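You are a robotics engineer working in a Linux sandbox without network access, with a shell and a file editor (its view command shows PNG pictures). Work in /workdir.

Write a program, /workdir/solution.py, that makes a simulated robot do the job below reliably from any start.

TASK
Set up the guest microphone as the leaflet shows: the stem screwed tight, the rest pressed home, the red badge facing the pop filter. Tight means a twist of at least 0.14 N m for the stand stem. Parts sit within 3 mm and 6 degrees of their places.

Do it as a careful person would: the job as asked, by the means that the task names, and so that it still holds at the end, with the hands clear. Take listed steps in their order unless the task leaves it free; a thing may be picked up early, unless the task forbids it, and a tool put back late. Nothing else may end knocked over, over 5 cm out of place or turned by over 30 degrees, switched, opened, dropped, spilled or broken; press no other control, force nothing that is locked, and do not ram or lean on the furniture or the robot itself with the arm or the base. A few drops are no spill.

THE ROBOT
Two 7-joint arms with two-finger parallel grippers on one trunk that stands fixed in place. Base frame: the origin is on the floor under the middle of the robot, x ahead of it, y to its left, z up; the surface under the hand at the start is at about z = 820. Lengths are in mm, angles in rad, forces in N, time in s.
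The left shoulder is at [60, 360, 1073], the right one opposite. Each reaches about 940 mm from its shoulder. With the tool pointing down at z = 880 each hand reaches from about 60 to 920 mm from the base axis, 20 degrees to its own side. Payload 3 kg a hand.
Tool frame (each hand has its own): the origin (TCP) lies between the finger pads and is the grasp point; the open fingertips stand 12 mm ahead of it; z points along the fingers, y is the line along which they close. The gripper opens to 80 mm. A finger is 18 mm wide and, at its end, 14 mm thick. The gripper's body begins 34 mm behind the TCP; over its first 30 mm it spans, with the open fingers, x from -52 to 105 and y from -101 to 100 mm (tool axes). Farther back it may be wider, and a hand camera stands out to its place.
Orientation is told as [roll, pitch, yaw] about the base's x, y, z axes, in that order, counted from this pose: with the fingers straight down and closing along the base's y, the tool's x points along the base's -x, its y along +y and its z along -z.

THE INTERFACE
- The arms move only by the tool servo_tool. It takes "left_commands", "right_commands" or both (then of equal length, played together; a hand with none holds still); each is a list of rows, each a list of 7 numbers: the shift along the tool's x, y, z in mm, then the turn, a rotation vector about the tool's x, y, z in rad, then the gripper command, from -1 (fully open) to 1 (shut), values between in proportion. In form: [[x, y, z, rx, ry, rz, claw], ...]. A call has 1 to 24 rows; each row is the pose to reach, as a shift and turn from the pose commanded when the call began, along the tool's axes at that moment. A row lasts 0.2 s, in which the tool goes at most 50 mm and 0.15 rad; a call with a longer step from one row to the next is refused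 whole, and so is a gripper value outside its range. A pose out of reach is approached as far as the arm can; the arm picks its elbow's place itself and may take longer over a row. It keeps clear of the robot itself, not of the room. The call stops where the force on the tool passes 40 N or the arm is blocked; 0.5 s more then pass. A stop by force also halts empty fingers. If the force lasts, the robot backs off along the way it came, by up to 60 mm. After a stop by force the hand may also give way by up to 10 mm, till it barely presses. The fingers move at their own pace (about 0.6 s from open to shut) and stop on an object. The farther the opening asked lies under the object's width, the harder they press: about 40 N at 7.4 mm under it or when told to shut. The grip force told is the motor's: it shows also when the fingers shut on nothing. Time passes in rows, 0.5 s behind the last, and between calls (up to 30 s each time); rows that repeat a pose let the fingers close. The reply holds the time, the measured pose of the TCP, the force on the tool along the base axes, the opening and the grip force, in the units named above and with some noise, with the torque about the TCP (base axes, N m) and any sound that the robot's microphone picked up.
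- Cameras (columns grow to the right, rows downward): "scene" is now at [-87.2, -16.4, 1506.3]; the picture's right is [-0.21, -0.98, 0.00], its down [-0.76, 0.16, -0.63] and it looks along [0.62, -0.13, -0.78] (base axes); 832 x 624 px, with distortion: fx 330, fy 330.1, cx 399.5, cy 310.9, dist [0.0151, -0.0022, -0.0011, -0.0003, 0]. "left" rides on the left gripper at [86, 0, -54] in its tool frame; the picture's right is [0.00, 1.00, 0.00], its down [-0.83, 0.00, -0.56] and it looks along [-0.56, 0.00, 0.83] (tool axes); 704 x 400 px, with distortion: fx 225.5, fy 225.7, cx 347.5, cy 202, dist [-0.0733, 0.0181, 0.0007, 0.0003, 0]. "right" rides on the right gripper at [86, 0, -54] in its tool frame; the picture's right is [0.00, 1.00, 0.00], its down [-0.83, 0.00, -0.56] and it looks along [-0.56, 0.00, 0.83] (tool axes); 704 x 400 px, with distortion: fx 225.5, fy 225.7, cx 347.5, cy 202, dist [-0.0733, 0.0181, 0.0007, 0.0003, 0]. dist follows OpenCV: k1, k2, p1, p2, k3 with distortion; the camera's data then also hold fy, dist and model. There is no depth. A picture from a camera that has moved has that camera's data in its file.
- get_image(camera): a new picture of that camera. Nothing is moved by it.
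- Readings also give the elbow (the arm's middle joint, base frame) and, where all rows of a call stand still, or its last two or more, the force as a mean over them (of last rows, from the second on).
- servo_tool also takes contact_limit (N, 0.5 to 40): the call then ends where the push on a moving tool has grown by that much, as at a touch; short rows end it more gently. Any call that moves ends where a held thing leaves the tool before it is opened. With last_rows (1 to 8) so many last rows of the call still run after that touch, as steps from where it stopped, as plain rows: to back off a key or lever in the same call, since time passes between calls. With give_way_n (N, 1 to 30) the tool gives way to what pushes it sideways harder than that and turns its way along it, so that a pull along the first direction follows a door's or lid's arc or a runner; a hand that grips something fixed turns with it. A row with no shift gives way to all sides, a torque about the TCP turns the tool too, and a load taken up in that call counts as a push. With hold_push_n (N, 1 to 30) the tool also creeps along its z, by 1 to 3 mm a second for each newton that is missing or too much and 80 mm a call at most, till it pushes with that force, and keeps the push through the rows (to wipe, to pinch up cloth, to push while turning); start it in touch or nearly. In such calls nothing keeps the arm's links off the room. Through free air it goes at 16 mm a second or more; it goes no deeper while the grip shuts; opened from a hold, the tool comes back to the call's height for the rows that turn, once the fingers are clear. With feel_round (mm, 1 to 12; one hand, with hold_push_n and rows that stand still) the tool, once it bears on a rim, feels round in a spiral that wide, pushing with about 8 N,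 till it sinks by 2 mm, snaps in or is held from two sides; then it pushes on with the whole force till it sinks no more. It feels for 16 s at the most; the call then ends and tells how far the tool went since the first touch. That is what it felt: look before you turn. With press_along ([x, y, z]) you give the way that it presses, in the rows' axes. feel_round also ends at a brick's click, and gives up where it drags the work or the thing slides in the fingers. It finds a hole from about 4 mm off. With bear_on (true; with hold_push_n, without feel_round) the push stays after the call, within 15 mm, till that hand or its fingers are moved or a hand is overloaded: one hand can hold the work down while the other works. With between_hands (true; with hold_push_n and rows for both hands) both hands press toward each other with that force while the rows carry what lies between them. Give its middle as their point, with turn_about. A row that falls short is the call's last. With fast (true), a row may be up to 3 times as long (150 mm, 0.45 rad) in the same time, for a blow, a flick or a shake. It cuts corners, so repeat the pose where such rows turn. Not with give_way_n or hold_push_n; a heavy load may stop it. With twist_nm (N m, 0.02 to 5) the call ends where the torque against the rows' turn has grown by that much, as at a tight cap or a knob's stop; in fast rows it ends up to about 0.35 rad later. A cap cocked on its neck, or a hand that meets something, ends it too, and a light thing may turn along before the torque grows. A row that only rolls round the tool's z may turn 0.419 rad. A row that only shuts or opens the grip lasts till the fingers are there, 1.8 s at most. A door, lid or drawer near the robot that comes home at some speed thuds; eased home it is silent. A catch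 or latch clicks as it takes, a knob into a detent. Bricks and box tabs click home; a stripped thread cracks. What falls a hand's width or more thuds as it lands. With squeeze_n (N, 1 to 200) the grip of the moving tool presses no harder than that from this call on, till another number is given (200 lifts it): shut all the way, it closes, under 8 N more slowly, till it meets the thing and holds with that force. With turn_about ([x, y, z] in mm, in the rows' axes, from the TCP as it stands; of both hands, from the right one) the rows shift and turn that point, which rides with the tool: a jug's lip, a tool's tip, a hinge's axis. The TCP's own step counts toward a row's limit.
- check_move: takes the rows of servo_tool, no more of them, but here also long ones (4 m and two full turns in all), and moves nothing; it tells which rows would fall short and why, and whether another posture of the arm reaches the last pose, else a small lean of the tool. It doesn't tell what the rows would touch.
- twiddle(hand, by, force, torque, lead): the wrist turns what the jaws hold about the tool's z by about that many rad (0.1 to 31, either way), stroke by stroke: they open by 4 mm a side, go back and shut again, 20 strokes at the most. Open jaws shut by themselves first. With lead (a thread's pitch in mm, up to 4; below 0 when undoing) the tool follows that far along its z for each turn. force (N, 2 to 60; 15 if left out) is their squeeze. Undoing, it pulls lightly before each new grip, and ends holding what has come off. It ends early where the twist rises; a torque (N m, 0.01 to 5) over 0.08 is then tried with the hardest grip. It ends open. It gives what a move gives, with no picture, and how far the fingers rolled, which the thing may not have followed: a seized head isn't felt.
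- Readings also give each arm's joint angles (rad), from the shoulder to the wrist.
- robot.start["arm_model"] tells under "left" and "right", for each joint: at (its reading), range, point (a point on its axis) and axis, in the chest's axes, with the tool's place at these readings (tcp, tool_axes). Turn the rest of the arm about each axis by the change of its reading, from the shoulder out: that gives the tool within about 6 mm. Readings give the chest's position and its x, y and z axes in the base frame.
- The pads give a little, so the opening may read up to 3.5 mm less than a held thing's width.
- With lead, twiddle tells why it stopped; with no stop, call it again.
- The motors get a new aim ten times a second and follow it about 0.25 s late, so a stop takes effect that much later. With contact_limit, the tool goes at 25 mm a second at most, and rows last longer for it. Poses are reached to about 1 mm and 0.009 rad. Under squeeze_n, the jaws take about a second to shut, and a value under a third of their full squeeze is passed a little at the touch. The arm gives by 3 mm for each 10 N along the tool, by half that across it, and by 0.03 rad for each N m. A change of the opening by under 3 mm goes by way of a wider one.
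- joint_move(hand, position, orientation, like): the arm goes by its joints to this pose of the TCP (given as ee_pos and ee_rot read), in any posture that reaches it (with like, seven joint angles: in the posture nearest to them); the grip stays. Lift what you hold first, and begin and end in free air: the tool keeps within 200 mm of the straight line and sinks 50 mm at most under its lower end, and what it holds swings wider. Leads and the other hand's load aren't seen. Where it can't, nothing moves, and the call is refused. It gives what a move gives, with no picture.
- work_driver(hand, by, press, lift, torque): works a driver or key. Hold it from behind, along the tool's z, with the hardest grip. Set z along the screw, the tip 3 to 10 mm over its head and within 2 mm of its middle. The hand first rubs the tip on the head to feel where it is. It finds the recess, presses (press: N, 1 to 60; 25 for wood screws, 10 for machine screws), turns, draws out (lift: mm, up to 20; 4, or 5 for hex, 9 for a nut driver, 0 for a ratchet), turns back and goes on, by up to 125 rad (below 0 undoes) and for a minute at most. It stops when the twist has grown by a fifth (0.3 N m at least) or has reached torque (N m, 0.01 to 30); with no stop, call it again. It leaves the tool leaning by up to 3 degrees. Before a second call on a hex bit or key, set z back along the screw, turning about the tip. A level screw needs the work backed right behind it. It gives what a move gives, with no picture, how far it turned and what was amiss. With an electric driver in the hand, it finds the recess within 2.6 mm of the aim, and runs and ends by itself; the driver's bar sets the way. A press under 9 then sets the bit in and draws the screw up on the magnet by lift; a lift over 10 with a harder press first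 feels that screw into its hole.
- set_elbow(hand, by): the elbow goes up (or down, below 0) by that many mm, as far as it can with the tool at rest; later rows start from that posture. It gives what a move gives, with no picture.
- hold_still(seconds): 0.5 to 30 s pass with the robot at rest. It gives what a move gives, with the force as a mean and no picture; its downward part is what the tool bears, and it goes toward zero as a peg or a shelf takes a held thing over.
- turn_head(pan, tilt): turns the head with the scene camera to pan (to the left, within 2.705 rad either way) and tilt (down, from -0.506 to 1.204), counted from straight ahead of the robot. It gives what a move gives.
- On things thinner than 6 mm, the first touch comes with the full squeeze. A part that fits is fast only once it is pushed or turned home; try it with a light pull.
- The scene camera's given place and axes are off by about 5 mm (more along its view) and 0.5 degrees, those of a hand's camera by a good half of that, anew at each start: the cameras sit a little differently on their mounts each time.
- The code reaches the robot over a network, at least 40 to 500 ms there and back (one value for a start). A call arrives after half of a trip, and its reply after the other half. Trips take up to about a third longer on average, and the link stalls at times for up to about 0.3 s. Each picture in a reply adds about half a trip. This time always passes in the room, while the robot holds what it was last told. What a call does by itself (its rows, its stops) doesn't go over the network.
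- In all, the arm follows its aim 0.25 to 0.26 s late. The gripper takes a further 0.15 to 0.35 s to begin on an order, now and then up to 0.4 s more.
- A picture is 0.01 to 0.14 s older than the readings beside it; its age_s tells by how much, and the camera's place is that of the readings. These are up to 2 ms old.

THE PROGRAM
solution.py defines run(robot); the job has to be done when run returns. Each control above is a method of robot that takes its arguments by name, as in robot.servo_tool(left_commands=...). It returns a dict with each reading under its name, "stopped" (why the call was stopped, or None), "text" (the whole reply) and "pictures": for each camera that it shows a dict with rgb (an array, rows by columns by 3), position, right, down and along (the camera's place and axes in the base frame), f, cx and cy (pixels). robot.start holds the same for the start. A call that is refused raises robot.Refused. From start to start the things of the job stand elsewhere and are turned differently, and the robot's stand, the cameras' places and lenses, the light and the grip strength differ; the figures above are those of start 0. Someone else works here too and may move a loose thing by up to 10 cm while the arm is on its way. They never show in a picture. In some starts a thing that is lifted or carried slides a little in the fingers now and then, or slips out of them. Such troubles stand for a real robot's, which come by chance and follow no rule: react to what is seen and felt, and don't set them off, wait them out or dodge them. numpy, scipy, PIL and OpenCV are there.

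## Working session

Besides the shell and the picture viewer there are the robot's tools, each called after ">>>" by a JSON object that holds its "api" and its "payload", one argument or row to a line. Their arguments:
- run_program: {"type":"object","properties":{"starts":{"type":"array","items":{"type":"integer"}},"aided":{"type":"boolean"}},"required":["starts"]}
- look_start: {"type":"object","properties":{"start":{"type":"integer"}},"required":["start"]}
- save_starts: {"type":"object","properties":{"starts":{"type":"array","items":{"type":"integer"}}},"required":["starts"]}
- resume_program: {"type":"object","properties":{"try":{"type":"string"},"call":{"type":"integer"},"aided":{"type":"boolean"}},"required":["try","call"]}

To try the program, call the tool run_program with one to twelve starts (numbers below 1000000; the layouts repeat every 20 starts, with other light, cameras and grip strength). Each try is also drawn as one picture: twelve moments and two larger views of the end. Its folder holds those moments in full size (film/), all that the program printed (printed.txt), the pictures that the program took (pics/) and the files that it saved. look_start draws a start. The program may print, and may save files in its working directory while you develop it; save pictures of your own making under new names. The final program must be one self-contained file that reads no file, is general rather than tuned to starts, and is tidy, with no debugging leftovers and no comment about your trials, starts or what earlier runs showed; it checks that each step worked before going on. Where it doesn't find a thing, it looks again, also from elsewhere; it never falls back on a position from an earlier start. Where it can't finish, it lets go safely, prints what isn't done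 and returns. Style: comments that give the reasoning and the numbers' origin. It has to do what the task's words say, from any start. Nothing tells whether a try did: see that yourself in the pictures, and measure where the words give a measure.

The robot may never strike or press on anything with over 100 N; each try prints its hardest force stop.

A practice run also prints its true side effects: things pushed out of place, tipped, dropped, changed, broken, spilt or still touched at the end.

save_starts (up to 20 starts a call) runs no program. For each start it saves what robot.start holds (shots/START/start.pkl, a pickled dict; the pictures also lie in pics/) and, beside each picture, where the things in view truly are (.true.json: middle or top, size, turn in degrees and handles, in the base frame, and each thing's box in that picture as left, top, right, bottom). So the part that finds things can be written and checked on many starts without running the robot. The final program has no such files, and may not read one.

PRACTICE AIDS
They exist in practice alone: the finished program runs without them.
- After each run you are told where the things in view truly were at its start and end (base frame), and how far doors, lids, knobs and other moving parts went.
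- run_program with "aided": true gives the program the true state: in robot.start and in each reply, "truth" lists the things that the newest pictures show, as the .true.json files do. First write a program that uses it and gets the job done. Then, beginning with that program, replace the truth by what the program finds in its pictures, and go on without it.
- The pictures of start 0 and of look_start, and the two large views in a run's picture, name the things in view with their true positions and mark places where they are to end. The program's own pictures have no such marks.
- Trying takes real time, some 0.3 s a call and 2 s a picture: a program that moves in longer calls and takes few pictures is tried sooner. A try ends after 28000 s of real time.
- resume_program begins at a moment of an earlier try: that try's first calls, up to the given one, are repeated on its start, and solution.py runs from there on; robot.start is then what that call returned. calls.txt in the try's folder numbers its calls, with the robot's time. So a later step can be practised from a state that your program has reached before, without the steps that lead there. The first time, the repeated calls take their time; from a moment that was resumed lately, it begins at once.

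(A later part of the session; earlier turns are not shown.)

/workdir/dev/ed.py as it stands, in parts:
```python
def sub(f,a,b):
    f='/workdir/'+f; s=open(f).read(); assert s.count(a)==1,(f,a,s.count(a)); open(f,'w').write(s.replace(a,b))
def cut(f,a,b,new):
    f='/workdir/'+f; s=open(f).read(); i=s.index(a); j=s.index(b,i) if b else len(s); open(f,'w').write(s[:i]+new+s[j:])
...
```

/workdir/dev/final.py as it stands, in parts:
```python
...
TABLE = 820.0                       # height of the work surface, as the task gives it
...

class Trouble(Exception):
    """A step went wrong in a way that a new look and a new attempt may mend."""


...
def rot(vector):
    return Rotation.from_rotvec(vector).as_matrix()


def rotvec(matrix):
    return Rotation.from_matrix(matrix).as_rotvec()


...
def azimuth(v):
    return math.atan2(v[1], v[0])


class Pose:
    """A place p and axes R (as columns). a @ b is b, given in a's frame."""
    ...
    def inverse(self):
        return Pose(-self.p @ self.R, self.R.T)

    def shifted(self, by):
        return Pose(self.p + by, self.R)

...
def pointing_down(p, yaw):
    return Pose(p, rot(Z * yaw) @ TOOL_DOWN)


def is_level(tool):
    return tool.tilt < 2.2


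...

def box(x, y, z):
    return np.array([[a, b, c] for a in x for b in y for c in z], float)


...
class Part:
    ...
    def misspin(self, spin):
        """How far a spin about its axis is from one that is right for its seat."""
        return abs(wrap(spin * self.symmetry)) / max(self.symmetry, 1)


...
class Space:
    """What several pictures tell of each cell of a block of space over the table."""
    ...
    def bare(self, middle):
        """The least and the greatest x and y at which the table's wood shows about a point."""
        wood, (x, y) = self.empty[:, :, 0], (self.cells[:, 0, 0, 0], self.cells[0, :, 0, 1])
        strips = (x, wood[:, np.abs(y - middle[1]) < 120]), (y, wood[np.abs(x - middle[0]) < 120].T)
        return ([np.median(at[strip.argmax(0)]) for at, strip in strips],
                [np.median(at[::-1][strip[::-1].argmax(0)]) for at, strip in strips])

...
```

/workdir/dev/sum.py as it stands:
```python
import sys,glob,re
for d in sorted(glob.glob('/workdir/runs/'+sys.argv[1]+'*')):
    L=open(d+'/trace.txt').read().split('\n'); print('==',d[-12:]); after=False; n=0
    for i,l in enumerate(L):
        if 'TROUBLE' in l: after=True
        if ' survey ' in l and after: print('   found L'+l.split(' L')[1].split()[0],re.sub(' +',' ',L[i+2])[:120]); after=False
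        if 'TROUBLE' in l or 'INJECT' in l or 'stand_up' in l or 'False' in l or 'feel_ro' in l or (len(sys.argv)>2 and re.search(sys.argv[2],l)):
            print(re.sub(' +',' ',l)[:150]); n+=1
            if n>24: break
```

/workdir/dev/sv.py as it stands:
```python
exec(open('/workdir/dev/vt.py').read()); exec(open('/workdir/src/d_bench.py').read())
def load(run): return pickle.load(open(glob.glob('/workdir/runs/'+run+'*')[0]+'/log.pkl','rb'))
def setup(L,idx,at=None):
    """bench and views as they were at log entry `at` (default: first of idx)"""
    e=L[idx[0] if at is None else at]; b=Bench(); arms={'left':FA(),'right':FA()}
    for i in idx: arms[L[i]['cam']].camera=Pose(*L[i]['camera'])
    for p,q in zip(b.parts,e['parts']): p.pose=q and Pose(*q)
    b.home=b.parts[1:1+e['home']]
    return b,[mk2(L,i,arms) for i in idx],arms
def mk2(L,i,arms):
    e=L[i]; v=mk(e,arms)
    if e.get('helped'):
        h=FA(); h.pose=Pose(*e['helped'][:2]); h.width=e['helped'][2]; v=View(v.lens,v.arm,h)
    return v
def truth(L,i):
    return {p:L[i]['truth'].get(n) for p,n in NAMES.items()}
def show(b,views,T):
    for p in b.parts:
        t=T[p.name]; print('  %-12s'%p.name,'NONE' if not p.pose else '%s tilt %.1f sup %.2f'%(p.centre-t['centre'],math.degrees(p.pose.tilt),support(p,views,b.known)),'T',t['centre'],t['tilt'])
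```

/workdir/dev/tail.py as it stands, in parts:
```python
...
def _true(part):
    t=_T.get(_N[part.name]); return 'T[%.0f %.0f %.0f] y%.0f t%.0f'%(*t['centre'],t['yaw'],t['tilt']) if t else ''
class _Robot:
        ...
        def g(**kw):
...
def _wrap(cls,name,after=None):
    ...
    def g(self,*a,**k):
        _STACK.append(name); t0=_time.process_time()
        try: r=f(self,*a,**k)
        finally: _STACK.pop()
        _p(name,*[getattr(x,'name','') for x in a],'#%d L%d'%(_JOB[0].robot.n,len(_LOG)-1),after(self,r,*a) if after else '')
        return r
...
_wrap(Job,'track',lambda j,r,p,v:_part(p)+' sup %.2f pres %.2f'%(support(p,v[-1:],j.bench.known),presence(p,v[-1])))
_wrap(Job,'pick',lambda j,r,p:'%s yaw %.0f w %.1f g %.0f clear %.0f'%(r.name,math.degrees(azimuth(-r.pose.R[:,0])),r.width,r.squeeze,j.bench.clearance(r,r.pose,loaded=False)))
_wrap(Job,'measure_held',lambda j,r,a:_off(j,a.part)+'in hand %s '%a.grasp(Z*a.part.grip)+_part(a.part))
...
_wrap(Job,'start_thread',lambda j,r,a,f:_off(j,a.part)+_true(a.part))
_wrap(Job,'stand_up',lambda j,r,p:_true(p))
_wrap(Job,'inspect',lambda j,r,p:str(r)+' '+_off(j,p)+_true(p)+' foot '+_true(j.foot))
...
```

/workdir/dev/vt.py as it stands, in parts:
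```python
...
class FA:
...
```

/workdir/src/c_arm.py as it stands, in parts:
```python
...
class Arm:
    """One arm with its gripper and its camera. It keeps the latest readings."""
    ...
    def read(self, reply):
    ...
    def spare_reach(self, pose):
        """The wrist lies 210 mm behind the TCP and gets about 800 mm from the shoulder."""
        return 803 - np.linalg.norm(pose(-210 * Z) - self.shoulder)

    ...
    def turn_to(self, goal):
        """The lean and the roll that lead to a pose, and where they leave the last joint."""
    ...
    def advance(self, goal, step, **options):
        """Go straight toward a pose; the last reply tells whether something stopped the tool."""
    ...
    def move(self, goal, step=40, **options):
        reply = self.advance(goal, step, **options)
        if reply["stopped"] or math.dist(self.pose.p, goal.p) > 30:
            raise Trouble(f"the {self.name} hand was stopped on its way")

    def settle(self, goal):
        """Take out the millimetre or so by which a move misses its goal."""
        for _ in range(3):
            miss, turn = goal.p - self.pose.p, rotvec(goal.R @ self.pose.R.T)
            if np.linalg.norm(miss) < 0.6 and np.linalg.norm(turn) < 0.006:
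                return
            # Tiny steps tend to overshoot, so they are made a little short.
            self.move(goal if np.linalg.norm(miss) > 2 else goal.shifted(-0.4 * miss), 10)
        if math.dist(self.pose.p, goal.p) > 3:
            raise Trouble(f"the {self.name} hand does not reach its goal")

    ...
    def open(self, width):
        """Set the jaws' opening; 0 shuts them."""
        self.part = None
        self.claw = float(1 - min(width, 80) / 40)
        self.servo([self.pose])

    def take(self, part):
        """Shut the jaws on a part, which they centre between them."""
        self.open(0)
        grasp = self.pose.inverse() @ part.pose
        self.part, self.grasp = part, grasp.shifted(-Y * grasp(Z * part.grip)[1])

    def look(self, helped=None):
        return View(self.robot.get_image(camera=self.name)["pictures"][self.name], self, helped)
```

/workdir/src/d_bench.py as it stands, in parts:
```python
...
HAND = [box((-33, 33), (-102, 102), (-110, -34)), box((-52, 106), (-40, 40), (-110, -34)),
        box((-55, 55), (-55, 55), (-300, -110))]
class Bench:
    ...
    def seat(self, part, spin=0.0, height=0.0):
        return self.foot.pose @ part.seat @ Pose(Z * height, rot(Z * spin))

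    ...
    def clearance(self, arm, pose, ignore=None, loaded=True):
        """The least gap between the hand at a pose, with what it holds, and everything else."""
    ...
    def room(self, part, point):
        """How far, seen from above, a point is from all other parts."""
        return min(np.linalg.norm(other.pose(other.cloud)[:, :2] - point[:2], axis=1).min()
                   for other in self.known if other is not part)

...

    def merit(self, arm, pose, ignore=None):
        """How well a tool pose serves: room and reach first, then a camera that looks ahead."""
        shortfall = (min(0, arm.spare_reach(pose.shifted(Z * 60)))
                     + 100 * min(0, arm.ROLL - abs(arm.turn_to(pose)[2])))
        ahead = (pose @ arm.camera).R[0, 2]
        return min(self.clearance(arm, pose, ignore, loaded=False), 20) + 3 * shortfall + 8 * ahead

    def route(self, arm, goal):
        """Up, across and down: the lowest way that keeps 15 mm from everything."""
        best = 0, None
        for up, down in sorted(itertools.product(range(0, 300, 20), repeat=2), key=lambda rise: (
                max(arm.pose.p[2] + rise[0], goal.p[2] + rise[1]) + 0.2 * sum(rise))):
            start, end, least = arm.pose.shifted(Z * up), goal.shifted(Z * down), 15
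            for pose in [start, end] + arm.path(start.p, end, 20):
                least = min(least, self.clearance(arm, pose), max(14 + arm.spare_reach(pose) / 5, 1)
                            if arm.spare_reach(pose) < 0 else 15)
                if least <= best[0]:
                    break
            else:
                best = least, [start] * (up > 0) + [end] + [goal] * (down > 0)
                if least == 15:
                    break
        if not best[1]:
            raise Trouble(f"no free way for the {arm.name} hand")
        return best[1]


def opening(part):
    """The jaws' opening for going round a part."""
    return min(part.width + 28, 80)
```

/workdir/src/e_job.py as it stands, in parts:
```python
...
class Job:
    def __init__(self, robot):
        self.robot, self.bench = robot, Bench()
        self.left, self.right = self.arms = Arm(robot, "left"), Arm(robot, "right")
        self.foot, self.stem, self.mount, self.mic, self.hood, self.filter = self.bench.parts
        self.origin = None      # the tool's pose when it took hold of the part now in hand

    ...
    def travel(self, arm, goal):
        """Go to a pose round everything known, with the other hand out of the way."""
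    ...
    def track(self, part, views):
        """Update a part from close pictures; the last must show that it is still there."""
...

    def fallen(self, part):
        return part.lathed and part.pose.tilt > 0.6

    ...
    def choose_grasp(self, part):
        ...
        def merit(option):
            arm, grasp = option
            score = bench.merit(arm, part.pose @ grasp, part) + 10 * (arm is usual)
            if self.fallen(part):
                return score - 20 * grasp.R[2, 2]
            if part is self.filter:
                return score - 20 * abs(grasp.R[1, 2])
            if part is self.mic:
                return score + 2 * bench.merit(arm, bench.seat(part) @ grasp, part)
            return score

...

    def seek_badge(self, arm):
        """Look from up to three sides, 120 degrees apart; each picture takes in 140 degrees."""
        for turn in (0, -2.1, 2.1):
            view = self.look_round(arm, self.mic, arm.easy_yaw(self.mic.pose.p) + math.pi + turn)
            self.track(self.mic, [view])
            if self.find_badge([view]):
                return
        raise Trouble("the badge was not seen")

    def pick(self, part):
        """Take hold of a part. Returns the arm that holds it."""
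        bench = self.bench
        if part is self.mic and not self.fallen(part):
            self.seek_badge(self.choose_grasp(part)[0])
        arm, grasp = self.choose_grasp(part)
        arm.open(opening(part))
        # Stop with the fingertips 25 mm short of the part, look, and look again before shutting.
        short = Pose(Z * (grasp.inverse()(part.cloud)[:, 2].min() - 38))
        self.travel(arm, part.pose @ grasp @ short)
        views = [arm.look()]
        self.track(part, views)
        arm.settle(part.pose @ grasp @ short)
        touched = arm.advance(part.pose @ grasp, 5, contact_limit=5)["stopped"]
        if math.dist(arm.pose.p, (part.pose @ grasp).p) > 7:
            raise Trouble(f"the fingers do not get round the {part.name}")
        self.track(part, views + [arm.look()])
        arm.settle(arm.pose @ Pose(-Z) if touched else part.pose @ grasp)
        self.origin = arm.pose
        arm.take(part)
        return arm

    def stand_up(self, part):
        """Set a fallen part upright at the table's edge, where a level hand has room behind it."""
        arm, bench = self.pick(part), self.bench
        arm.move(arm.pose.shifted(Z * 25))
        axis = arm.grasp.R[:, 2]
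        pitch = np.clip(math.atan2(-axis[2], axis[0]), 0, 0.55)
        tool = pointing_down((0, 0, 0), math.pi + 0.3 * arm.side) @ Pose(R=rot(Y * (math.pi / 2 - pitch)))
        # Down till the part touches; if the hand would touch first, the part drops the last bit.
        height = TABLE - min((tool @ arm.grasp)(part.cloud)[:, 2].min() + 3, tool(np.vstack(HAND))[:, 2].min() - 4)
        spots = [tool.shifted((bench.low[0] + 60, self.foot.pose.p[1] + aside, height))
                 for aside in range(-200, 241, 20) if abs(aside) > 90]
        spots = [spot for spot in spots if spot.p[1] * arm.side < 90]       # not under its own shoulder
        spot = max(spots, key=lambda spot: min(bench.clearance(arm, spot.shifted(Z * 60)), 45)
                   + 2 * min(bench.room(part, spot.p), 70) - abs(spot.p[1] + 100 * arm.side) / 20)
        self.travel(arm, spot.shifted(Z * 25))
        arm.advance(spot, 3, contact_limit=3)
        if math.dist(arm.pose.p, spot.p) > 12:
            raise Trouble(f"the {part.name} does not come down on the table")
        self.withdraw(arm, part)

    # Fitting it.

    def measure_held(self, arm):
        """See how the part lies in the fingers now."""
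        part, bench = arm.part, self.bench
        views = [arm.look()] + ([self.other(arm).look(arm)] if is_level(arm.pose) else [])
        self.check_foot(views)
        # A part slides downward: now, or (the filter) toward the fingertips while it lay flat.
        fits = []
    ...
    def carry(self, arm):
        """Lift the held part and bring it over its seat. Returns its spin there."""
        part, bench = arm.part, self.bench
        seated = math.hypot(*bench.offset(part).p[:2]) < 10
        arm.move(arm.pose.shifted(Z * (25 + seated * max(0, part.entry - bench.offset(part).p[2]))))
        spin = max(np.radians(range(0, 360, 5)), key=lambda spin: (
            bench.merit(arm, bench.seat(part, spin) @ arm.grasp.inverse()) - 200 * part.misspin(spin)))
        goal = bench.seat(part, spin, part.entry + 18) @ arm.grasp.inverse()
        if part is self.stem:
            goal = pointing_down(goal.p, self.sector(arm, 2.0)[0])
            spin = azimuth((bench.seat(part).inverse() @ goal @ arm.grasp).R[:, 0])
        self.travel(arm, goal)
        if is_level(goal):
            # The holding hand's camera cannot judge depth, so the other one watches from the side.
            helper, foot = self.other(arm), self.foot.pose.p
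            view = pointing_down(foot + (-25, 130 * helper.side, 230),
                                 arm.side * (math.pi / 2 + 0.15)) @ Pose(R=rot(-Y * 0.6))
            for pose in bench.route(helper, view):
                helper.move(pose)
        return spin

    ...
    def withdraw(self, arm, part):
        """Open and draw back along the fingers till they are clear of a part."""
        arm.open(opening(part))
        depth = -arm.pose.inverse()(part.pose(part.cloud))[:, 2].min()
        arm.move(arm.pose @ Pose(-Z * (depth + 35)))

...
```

```bash
cd /workdir && python3 - <<'EOF'
exec(open('dev/ed.py').read())
sub(C,"else goal.shifted(-0.4 * miss), 10)","else goal.shifted(-0.4 * miss), 10, contact_limit=12)")
sub(D,"return min(part.width + 28, 80)","return part.width + 22")
cut(E,"    def fallen(self","    def seek_badge",'''    def proper_grasps(self, part):
        """Tool poses, in the part's frame, from which a part can be fitted."""
        if part is self.filter:
            # Across the handle, camera toward the disc; 8 mm short, so that the tips clear the table.
            return [Pose(R=rot(Z * spin)) @ Pose((-8, 0, part.grip), ACROSS)
                    for spin in np.radians(range(0, 360, 10)) if part.misspin(spin) < 0.4]
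        return [pointing_down(Z * part.grip, yaw) for yaw in np.radians(range(0, 360, 6)) if part.pose.tilt < 0.6]

    def makeshift_grasps(self, part):
        """Grasps across a part's axis from all round, for one that has fallen or stands badly."""
        tips = box((-10, 10), np.array([-1, 1]) * (opening(part) / 2 + 14), [12])
        for height, spin, lean, roll in itertools.product(
                {part.grip, min(part.grip, 50)}, range(0, 360, 10), range(-90, 91, 10), (0, 180)):
            grasp = Pose(Z * height, Rotation.from_euler("ZYZ", (spin, lean + 90, roll + 180), True).as_matrix())
            tool = part.pose @ grasp
            if not is_level(tool):
                # The tool may stay a little short, so that tips clear the table and the palm the part.
                x, _, z = grasp.inverse()(part.cloud).T
                short = max(0, (tool(tips)[:, 2].min() - TABLE - 3) / tool.R[2, 2], -31 - z[x > -55].min())
                if short < 9:
                    yield grasp @ Pose(-Z * short)

    def standoff(self, part, grasp):
        """A grasp drawn back till the fingertips are 25 mm short of the part."""
        return grasp @ Pose(Z * (grasp.inverse()(part.cloud)[:, 2].min() - 38))

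    def choose_grasp(self, part):
        """The arm and the grasp that serve best, and whether the part can be fitted from it."""
        bench = self.bench
        for proper, grasps in ((True, self.proper_grasps), (False, self.makeshift_grasps)):
            # The foot stands to the right of the middle. That suits the right arm from above, and the
            # left arm with the tool level (an arm's wrist locks when it points ahead on its own side).
            usual, options = self.right if proper and part.lathed else self.left, []
            for arm, grasp in itertools.product(self.arms, grasps(part)):
                tool = part.pose @ grasp
                score = min(bench.merit(arm, part.pose @ pose, part) for pose in (grasp, self.standoff(part, grasp)))
                if score < 1 or any(alike(tool, failed) for failed in self.failed):
                    continue
                score += 10 * (arm is usual) + 8 * (tool @ arm.camera).R[0, 2]      # a camera that looks ahead
                if not proper:
                    score += 15 * math.cos(pitch(grasp.inverse()) - 0.5) - 20 * abs(tool.R[2, 1])
                elif part is self.filter:
                    score -= 30 * abs(grasp.R[1, 2])
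                elif part is self.mic:
                    score += 2 * bench.ease(arm, bench.seat(part) @ grasp, part)
                options.append((score, arm, grasp, proper))
            if options:
                return max(options, key=lambda option: option[0])[1:]
        raise Trouble(f"the hands have no room at the {part.name}")

''')
cut(E,"    def pick(self","    # Fitting it.",'''    def pick(self, part):
        """Take hold of a part. Returns the arm, and whether the part can be fitted from that hold."""
        arm, grasp, proper = self.choose_grasp(part)
        if part is self.mic and proper:
            self.seek_badge(arm)
            arm, grasp, proper = self.choose_grasp(part)
        arm.open(opening(part))
        # Stop short of the part and look; look again before shutting.
        self.travel(arm, part.pose @ self.standoff(part, grasp))
        views = [arm.look()]
        self.track(part, views)
        arm.settle(part.pose @ self.standoff(part, grasp))
        touched = arm.advance(part.pose @ grasp, 5, contact_limit=5)["stopped"]
        if math.dist(arm.pose.p, (part.pose @ grasp).p) > 7:
            self.failed.append(part.pose @ grasp)
            raise Trouble(f"the fingers do not get round the {part.name}")
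        self.track(part, views + [arm.look()])
        arm.settle(arm.pose @ Pose(-Z) if touched else part.pose @ grasp)
        self.origin = arm.pose
        arm.take(part)
        return arm, proper

    def put_down(self, arm):
        """Set the held part on a free spot: upright if the hold allows it, or else as it lay."""
        part, bench, slant = arm.part, self.bench, pitch(arm.grasp)
        if part.lathed and slant < 1.6 and slant > (-1.5 if part.pose.tilt > 2.5 else -0.2):
            # At the table's edge, where a level hand has room behind the part.
            tools = [pointing_down((0, 0, 0), math.pi + 0.3 * arm.side) @ Pose(R=rot(Y * (math.pi / 2 - max(slant, 0))))]
            depths = [60]
        else:
            tools, depths = [Pose(R=rot(Z * turn) @ arm.pose.R) for turn in np.arange(0, 6, 0.5)], (100, 150)
        options = []
        for tool, x, y in itertools.product(tools, depths, range(-220, 261, 20)):
            # Down till the part touches; if the hand would touch first, the part drops the last bit.
            load = tool @ arm.grasp
            height = TABLE - min(load(part.cloud)[:, 2].min() + 3, tool(np.vstack(HAND))[:, 2].min() - 4)
            centre = np.array([bench.low[0] + x, self.foot.pose.p[1] + y, 0])
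            spot = tool.shifted(centre - load(part.middle) * (1, 1, 0) + Z * height)
            # Lying across the table, a round part cannot roll off it.
            if spot.p[1] * arm.side < 90 or not is_level(spot):
                options.append((bench.merit(arm, spot.shifted(Z * 16)) + min(bench.room(part, centre), 80) / 2
                                + 15 * abs(load.R[0, 2]) - abs(y) / 50, spot))
        spot = max(options, key=lambda option: option[0])[1]
        arm.move(arm.pose.shifted(Z * 25))
        self.travel(arm, spot.shifted(Z * 25))
        arm.advance(spot, 3, contact_limit=3)
        if math.dist(arm.pose.p, spot.p) > 15:
            raise Trouble(f"the {part.name} does not come down on the table")
        self.withdraw(arm, part)

''')
sub(E,'''        if self.fallen(part):
            self.stand_up(part)
            raise Trouble(f"the {part.name} had fallen over")
        arm = self.pick(part)
''','''        arm, proper = self.pick(part)
        if not proper:
            self.put_down(arm)
            return False
''')
sub(E,"bench.merit(arm, bench.seat(part, spin) @ arm.grasp.inverse())","bench.ease(arm, bench.seat(part, spin) @ arm.grasp.inverse())")
sub(E,'''        self.origin = None ''','''        self.failed = []        # tool poses at which the fingers did not get round a part
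        self.origin = None ''')
cut(D,"    def merit(self","    def route",'''    def merit(self, arm, pose, ignore=None):
        """The hand's clearance at a pose, up to 20 mm, less whatever the arm lacks to get there."""
        shortfall = (min(0, arm.spare_reach(pose.shifted(Z * 60)))
                     + 100 * min(0, arm.ROLL - abs(arm.turn_to(pose)[2])))
        return min(self.clearance(arm, pose, ignore, loaded=False), 20) + 3 * shortfall

    def ease(self, arm, pose, ignore=None):
        return self.merit(arm, pose, ignore) + 8 * (pose @ arm.camera).R[0, 2]

''')
sub(A,'''def box(x, y, z):''','''def pitch(grasp):
    """How far under the level a tool points when the part that it holds is upright."""
    return math.atan2(-grasp.R[2, 2], grasp.R[0, 2])


def alike(a, b):
    return math.dist(a.p, b.p) < 10 and np.linalg.norm(rotvec(a.R.T @ b.R)) < 0.4


def box(x, y, z):''')
sub(A,'''

class Trouble''','''ACROSS = np.array([Z, -Y, X]).T          # the tool's axes along a part's x, the camera toward its top


class Trouble''')
sub(T,"lambda j,r,p:'%s yaw %.0f w %.1f g %.0f clear %.0f'%(r.name,math.degrees(azimuth(-r.pose.R[:,0])),r.width,r.squeeze,j.bench.clearance(r,r.pose,loaded=False))","lambda j,R,p:(lambda r:'%s %s yaw %.0f pitch %.0f w %.1f g %.0f clear %.0f'%(R[1] or 'MAKESHIFT',r.name,math.degrees(azimuth(-r.pose.R[:,0])),math.degrees(pitch(r.grasp)),r.width,r.squeeze,j.bench.clearance(r,r.pose,loaded=False)))(R[0])")
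sub(T,"_wrap(Job,'stand_up',lambda j,r,p:_true(p))","_wrap(Job,'put_down',lambda j,r,a:str(a.pose.p))")
EOF
sed -i "s/'stand_up' in l/'put_down' in l or 'MAKESH' in l/" dev/sum.py
cat > dev/u8.py <<'EOF'
exec(open('/workdir/dev/sv.py').read()); exec(open('/workdir/src/c_arm.py').read()+open('/workdir/src/e_job.py').read())
def job(run,i):
    L=load(run); b,V,A=setup(L,[i]); j=Job.__new__(Job); j.bench=b; j.failed=[]
    b0,V0,_=setup(L,list(range(6)),6); c=b0.foot.pose.p[:2]; b.low,b.high=Space(V0,c-(200,350),c+(180,430),8).bare(c)
    j.foot,j.stem,j.mount,j.mic,j.hood,j.filter=b.parts; j.arms=[]
    for n in('left','right'):
        a=Arm.__new__(Arm); a.name=n; a.side=1 if n=='left' else -1; a.shoulder=np.array([60.,360*a.side,1073]); a.pose=pointing_down([380,380*a.side,1140],0); a.camera=FA().camera; a.part=None; a.width=80; a.wrist=math.pi/4*(1); j.arms.append(a)
    j.left,j.right=j.arms; return j
if __name__=='__main__':
  for run,i in [('028_start111',30),('028_start112',37),('028_start114',31),('028_start114',61),('028_start115',30),('027_start109',22),('026_start104',32),('024_start117',14),('027_start107',25)]:
    j=job(run,i); p=j.bench.parts[len(j.bench.home)+1]; t0=time.time(); n=len(list(j.makeshift_grasps(p)))
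    try: a,g,pr=j.choose_grasp(p); t=p.pose@g; s='%s proper %s yaw %.0f tilt %.0f roll %.0f pitch %.0f clear %.0f'%(a.name,pr,math.degrees(azimuth(t.R[:,1]))-90,180-math.degrees(t.tilt),math.degrees(math.asin(t.R[2,1])),math.degrees(pitch(g.inverse())),j.bench.clearance(a,t,p))
    except Trouble as e: s=str(e)+' best %.0f'%max(j.bench.clearance(j.left,p.pose@g,p) for g in j.makeshift_grasps(p))
    print(run,p.name,p.centre-j.foot.pose.p,'%.0f'%math.degrees(p.pose.tilt),n,s,'%.1fs'%(time.time()-t0))
EOF
python3 - <<'EOF'
import numpy as np
from scipy.spatial.transform import Rotation
print(Rotation.from_euler("ZYZ",(0,90,180),True).as_matrix().round(2), np.array([[0,0,1],[0,-1,0],[1,0,0]]).T)
EOF
python3 dev/u8.py
```

```text
[[-0. -0.  1.]
 [ 0. -1.  0.]
 [ 1.  0.  0.]] [[ 0  0  1]
 [ 0 -1  0]
 [ 1  0  0]]
028_start111 shock mount [22.4 37.  39.9] 68 192 the hands have no room at the shock mount best 0 0.9s
028_start112 shock mount [-45.4 180.9  22.5] 65 88 left proper False yaw -85 tilt 25 roll -0 pitch 50 clear 1 0.4s
028_start114 shock mount [-14.8  91.4  23.6] 65 94 left proper False yaw -86 tilt 7 roll 5 pitch 30 clear 25 0.4s
028_start114 microphone [ -81.2 -179.    20.1] 87 85 left proper False yaw -115 tilt 16 roll 15 pitch 10 clear 20 0.4s
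028_start115 shock mount [ 78.9 378.4  21. ] 64 80 right proper False yaw -213 tilt 36 roll -5 pitch -10 clear 15 0.3s
027_start109 stem [98.9  1.7 12.6] 90 18 the hands have no room at the stem best -56 0.2s
026_start104 shock mount [ 42.3 197.4  27.7] 87 88 right proper False yaw 72 tilt 17 roll 1 pitch 20 clear 15 0.3sTraceback (most recent call last):
  File "/workdir/dev/u8.py", line 11, in <module>
    j=job(run,i); p=j.bench.parts[len(j.bench.home)+1]; t0=time.time(); n=len(list(j.makeshift_grasps(p)))
                                                                              ~~~~^^^^^^^^^^^^^^^^^^^^^^^
  File "<string>", line 246, in makeshift_grasps
TypeError: unsupported operand type(s) for @: 'NoneType' and 'Pose'
```

```bash
cd /workdir; ls; ls src dev; wc -l src/*; cat dev/build.sh; cat dev/drop.txt
```

```text
all.txt
dev
pics
runs
shots
solution.py
src
start0
trace.txt
view
dev:
aid.py
base.py
build.sh
cal.pkl
col.py
drop.txt
e1.py
e10.py
e2.py
e3.py
e4.py
e5.py
e6.py
e7.py
e8.py
e9.py
ed.py
final.py
g1.py
g2.py
kin.py
logv.py
pick.py
shape.py
sheet.py
src_026
sum.py
sv.py
t1.py
t2.py
t3.py
t4.py
t5.py
t6.py
t7.py
t8.py
t9.py
tail.py
u1.py
u2.py
u3.py
u4.py
u5.py
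u6.py
u7.py
u8.py
vis0.py
vt.py

src:
a_geometry.py
b_vision.py
c_arm.py
d_bench.py
e_job.py
  190 src/a_geometry.py
  350 src/b_vision.py
  125 src/c_arm.py
  212 src/d_bench.py
  426 src/e_job.py
 1303 total
cd /workdir; cat src/*.py > dev/final.py; cp dev/final.py solution.py; [ "$1" = final ] || cat dev/tail.py >> solution.py; python3 -c "import solution" && wc -l solution.py; rm -rf __pycache__
shock mount,0,70
microphone,10,80
foam hood,10,60
pop filter,0,70
```

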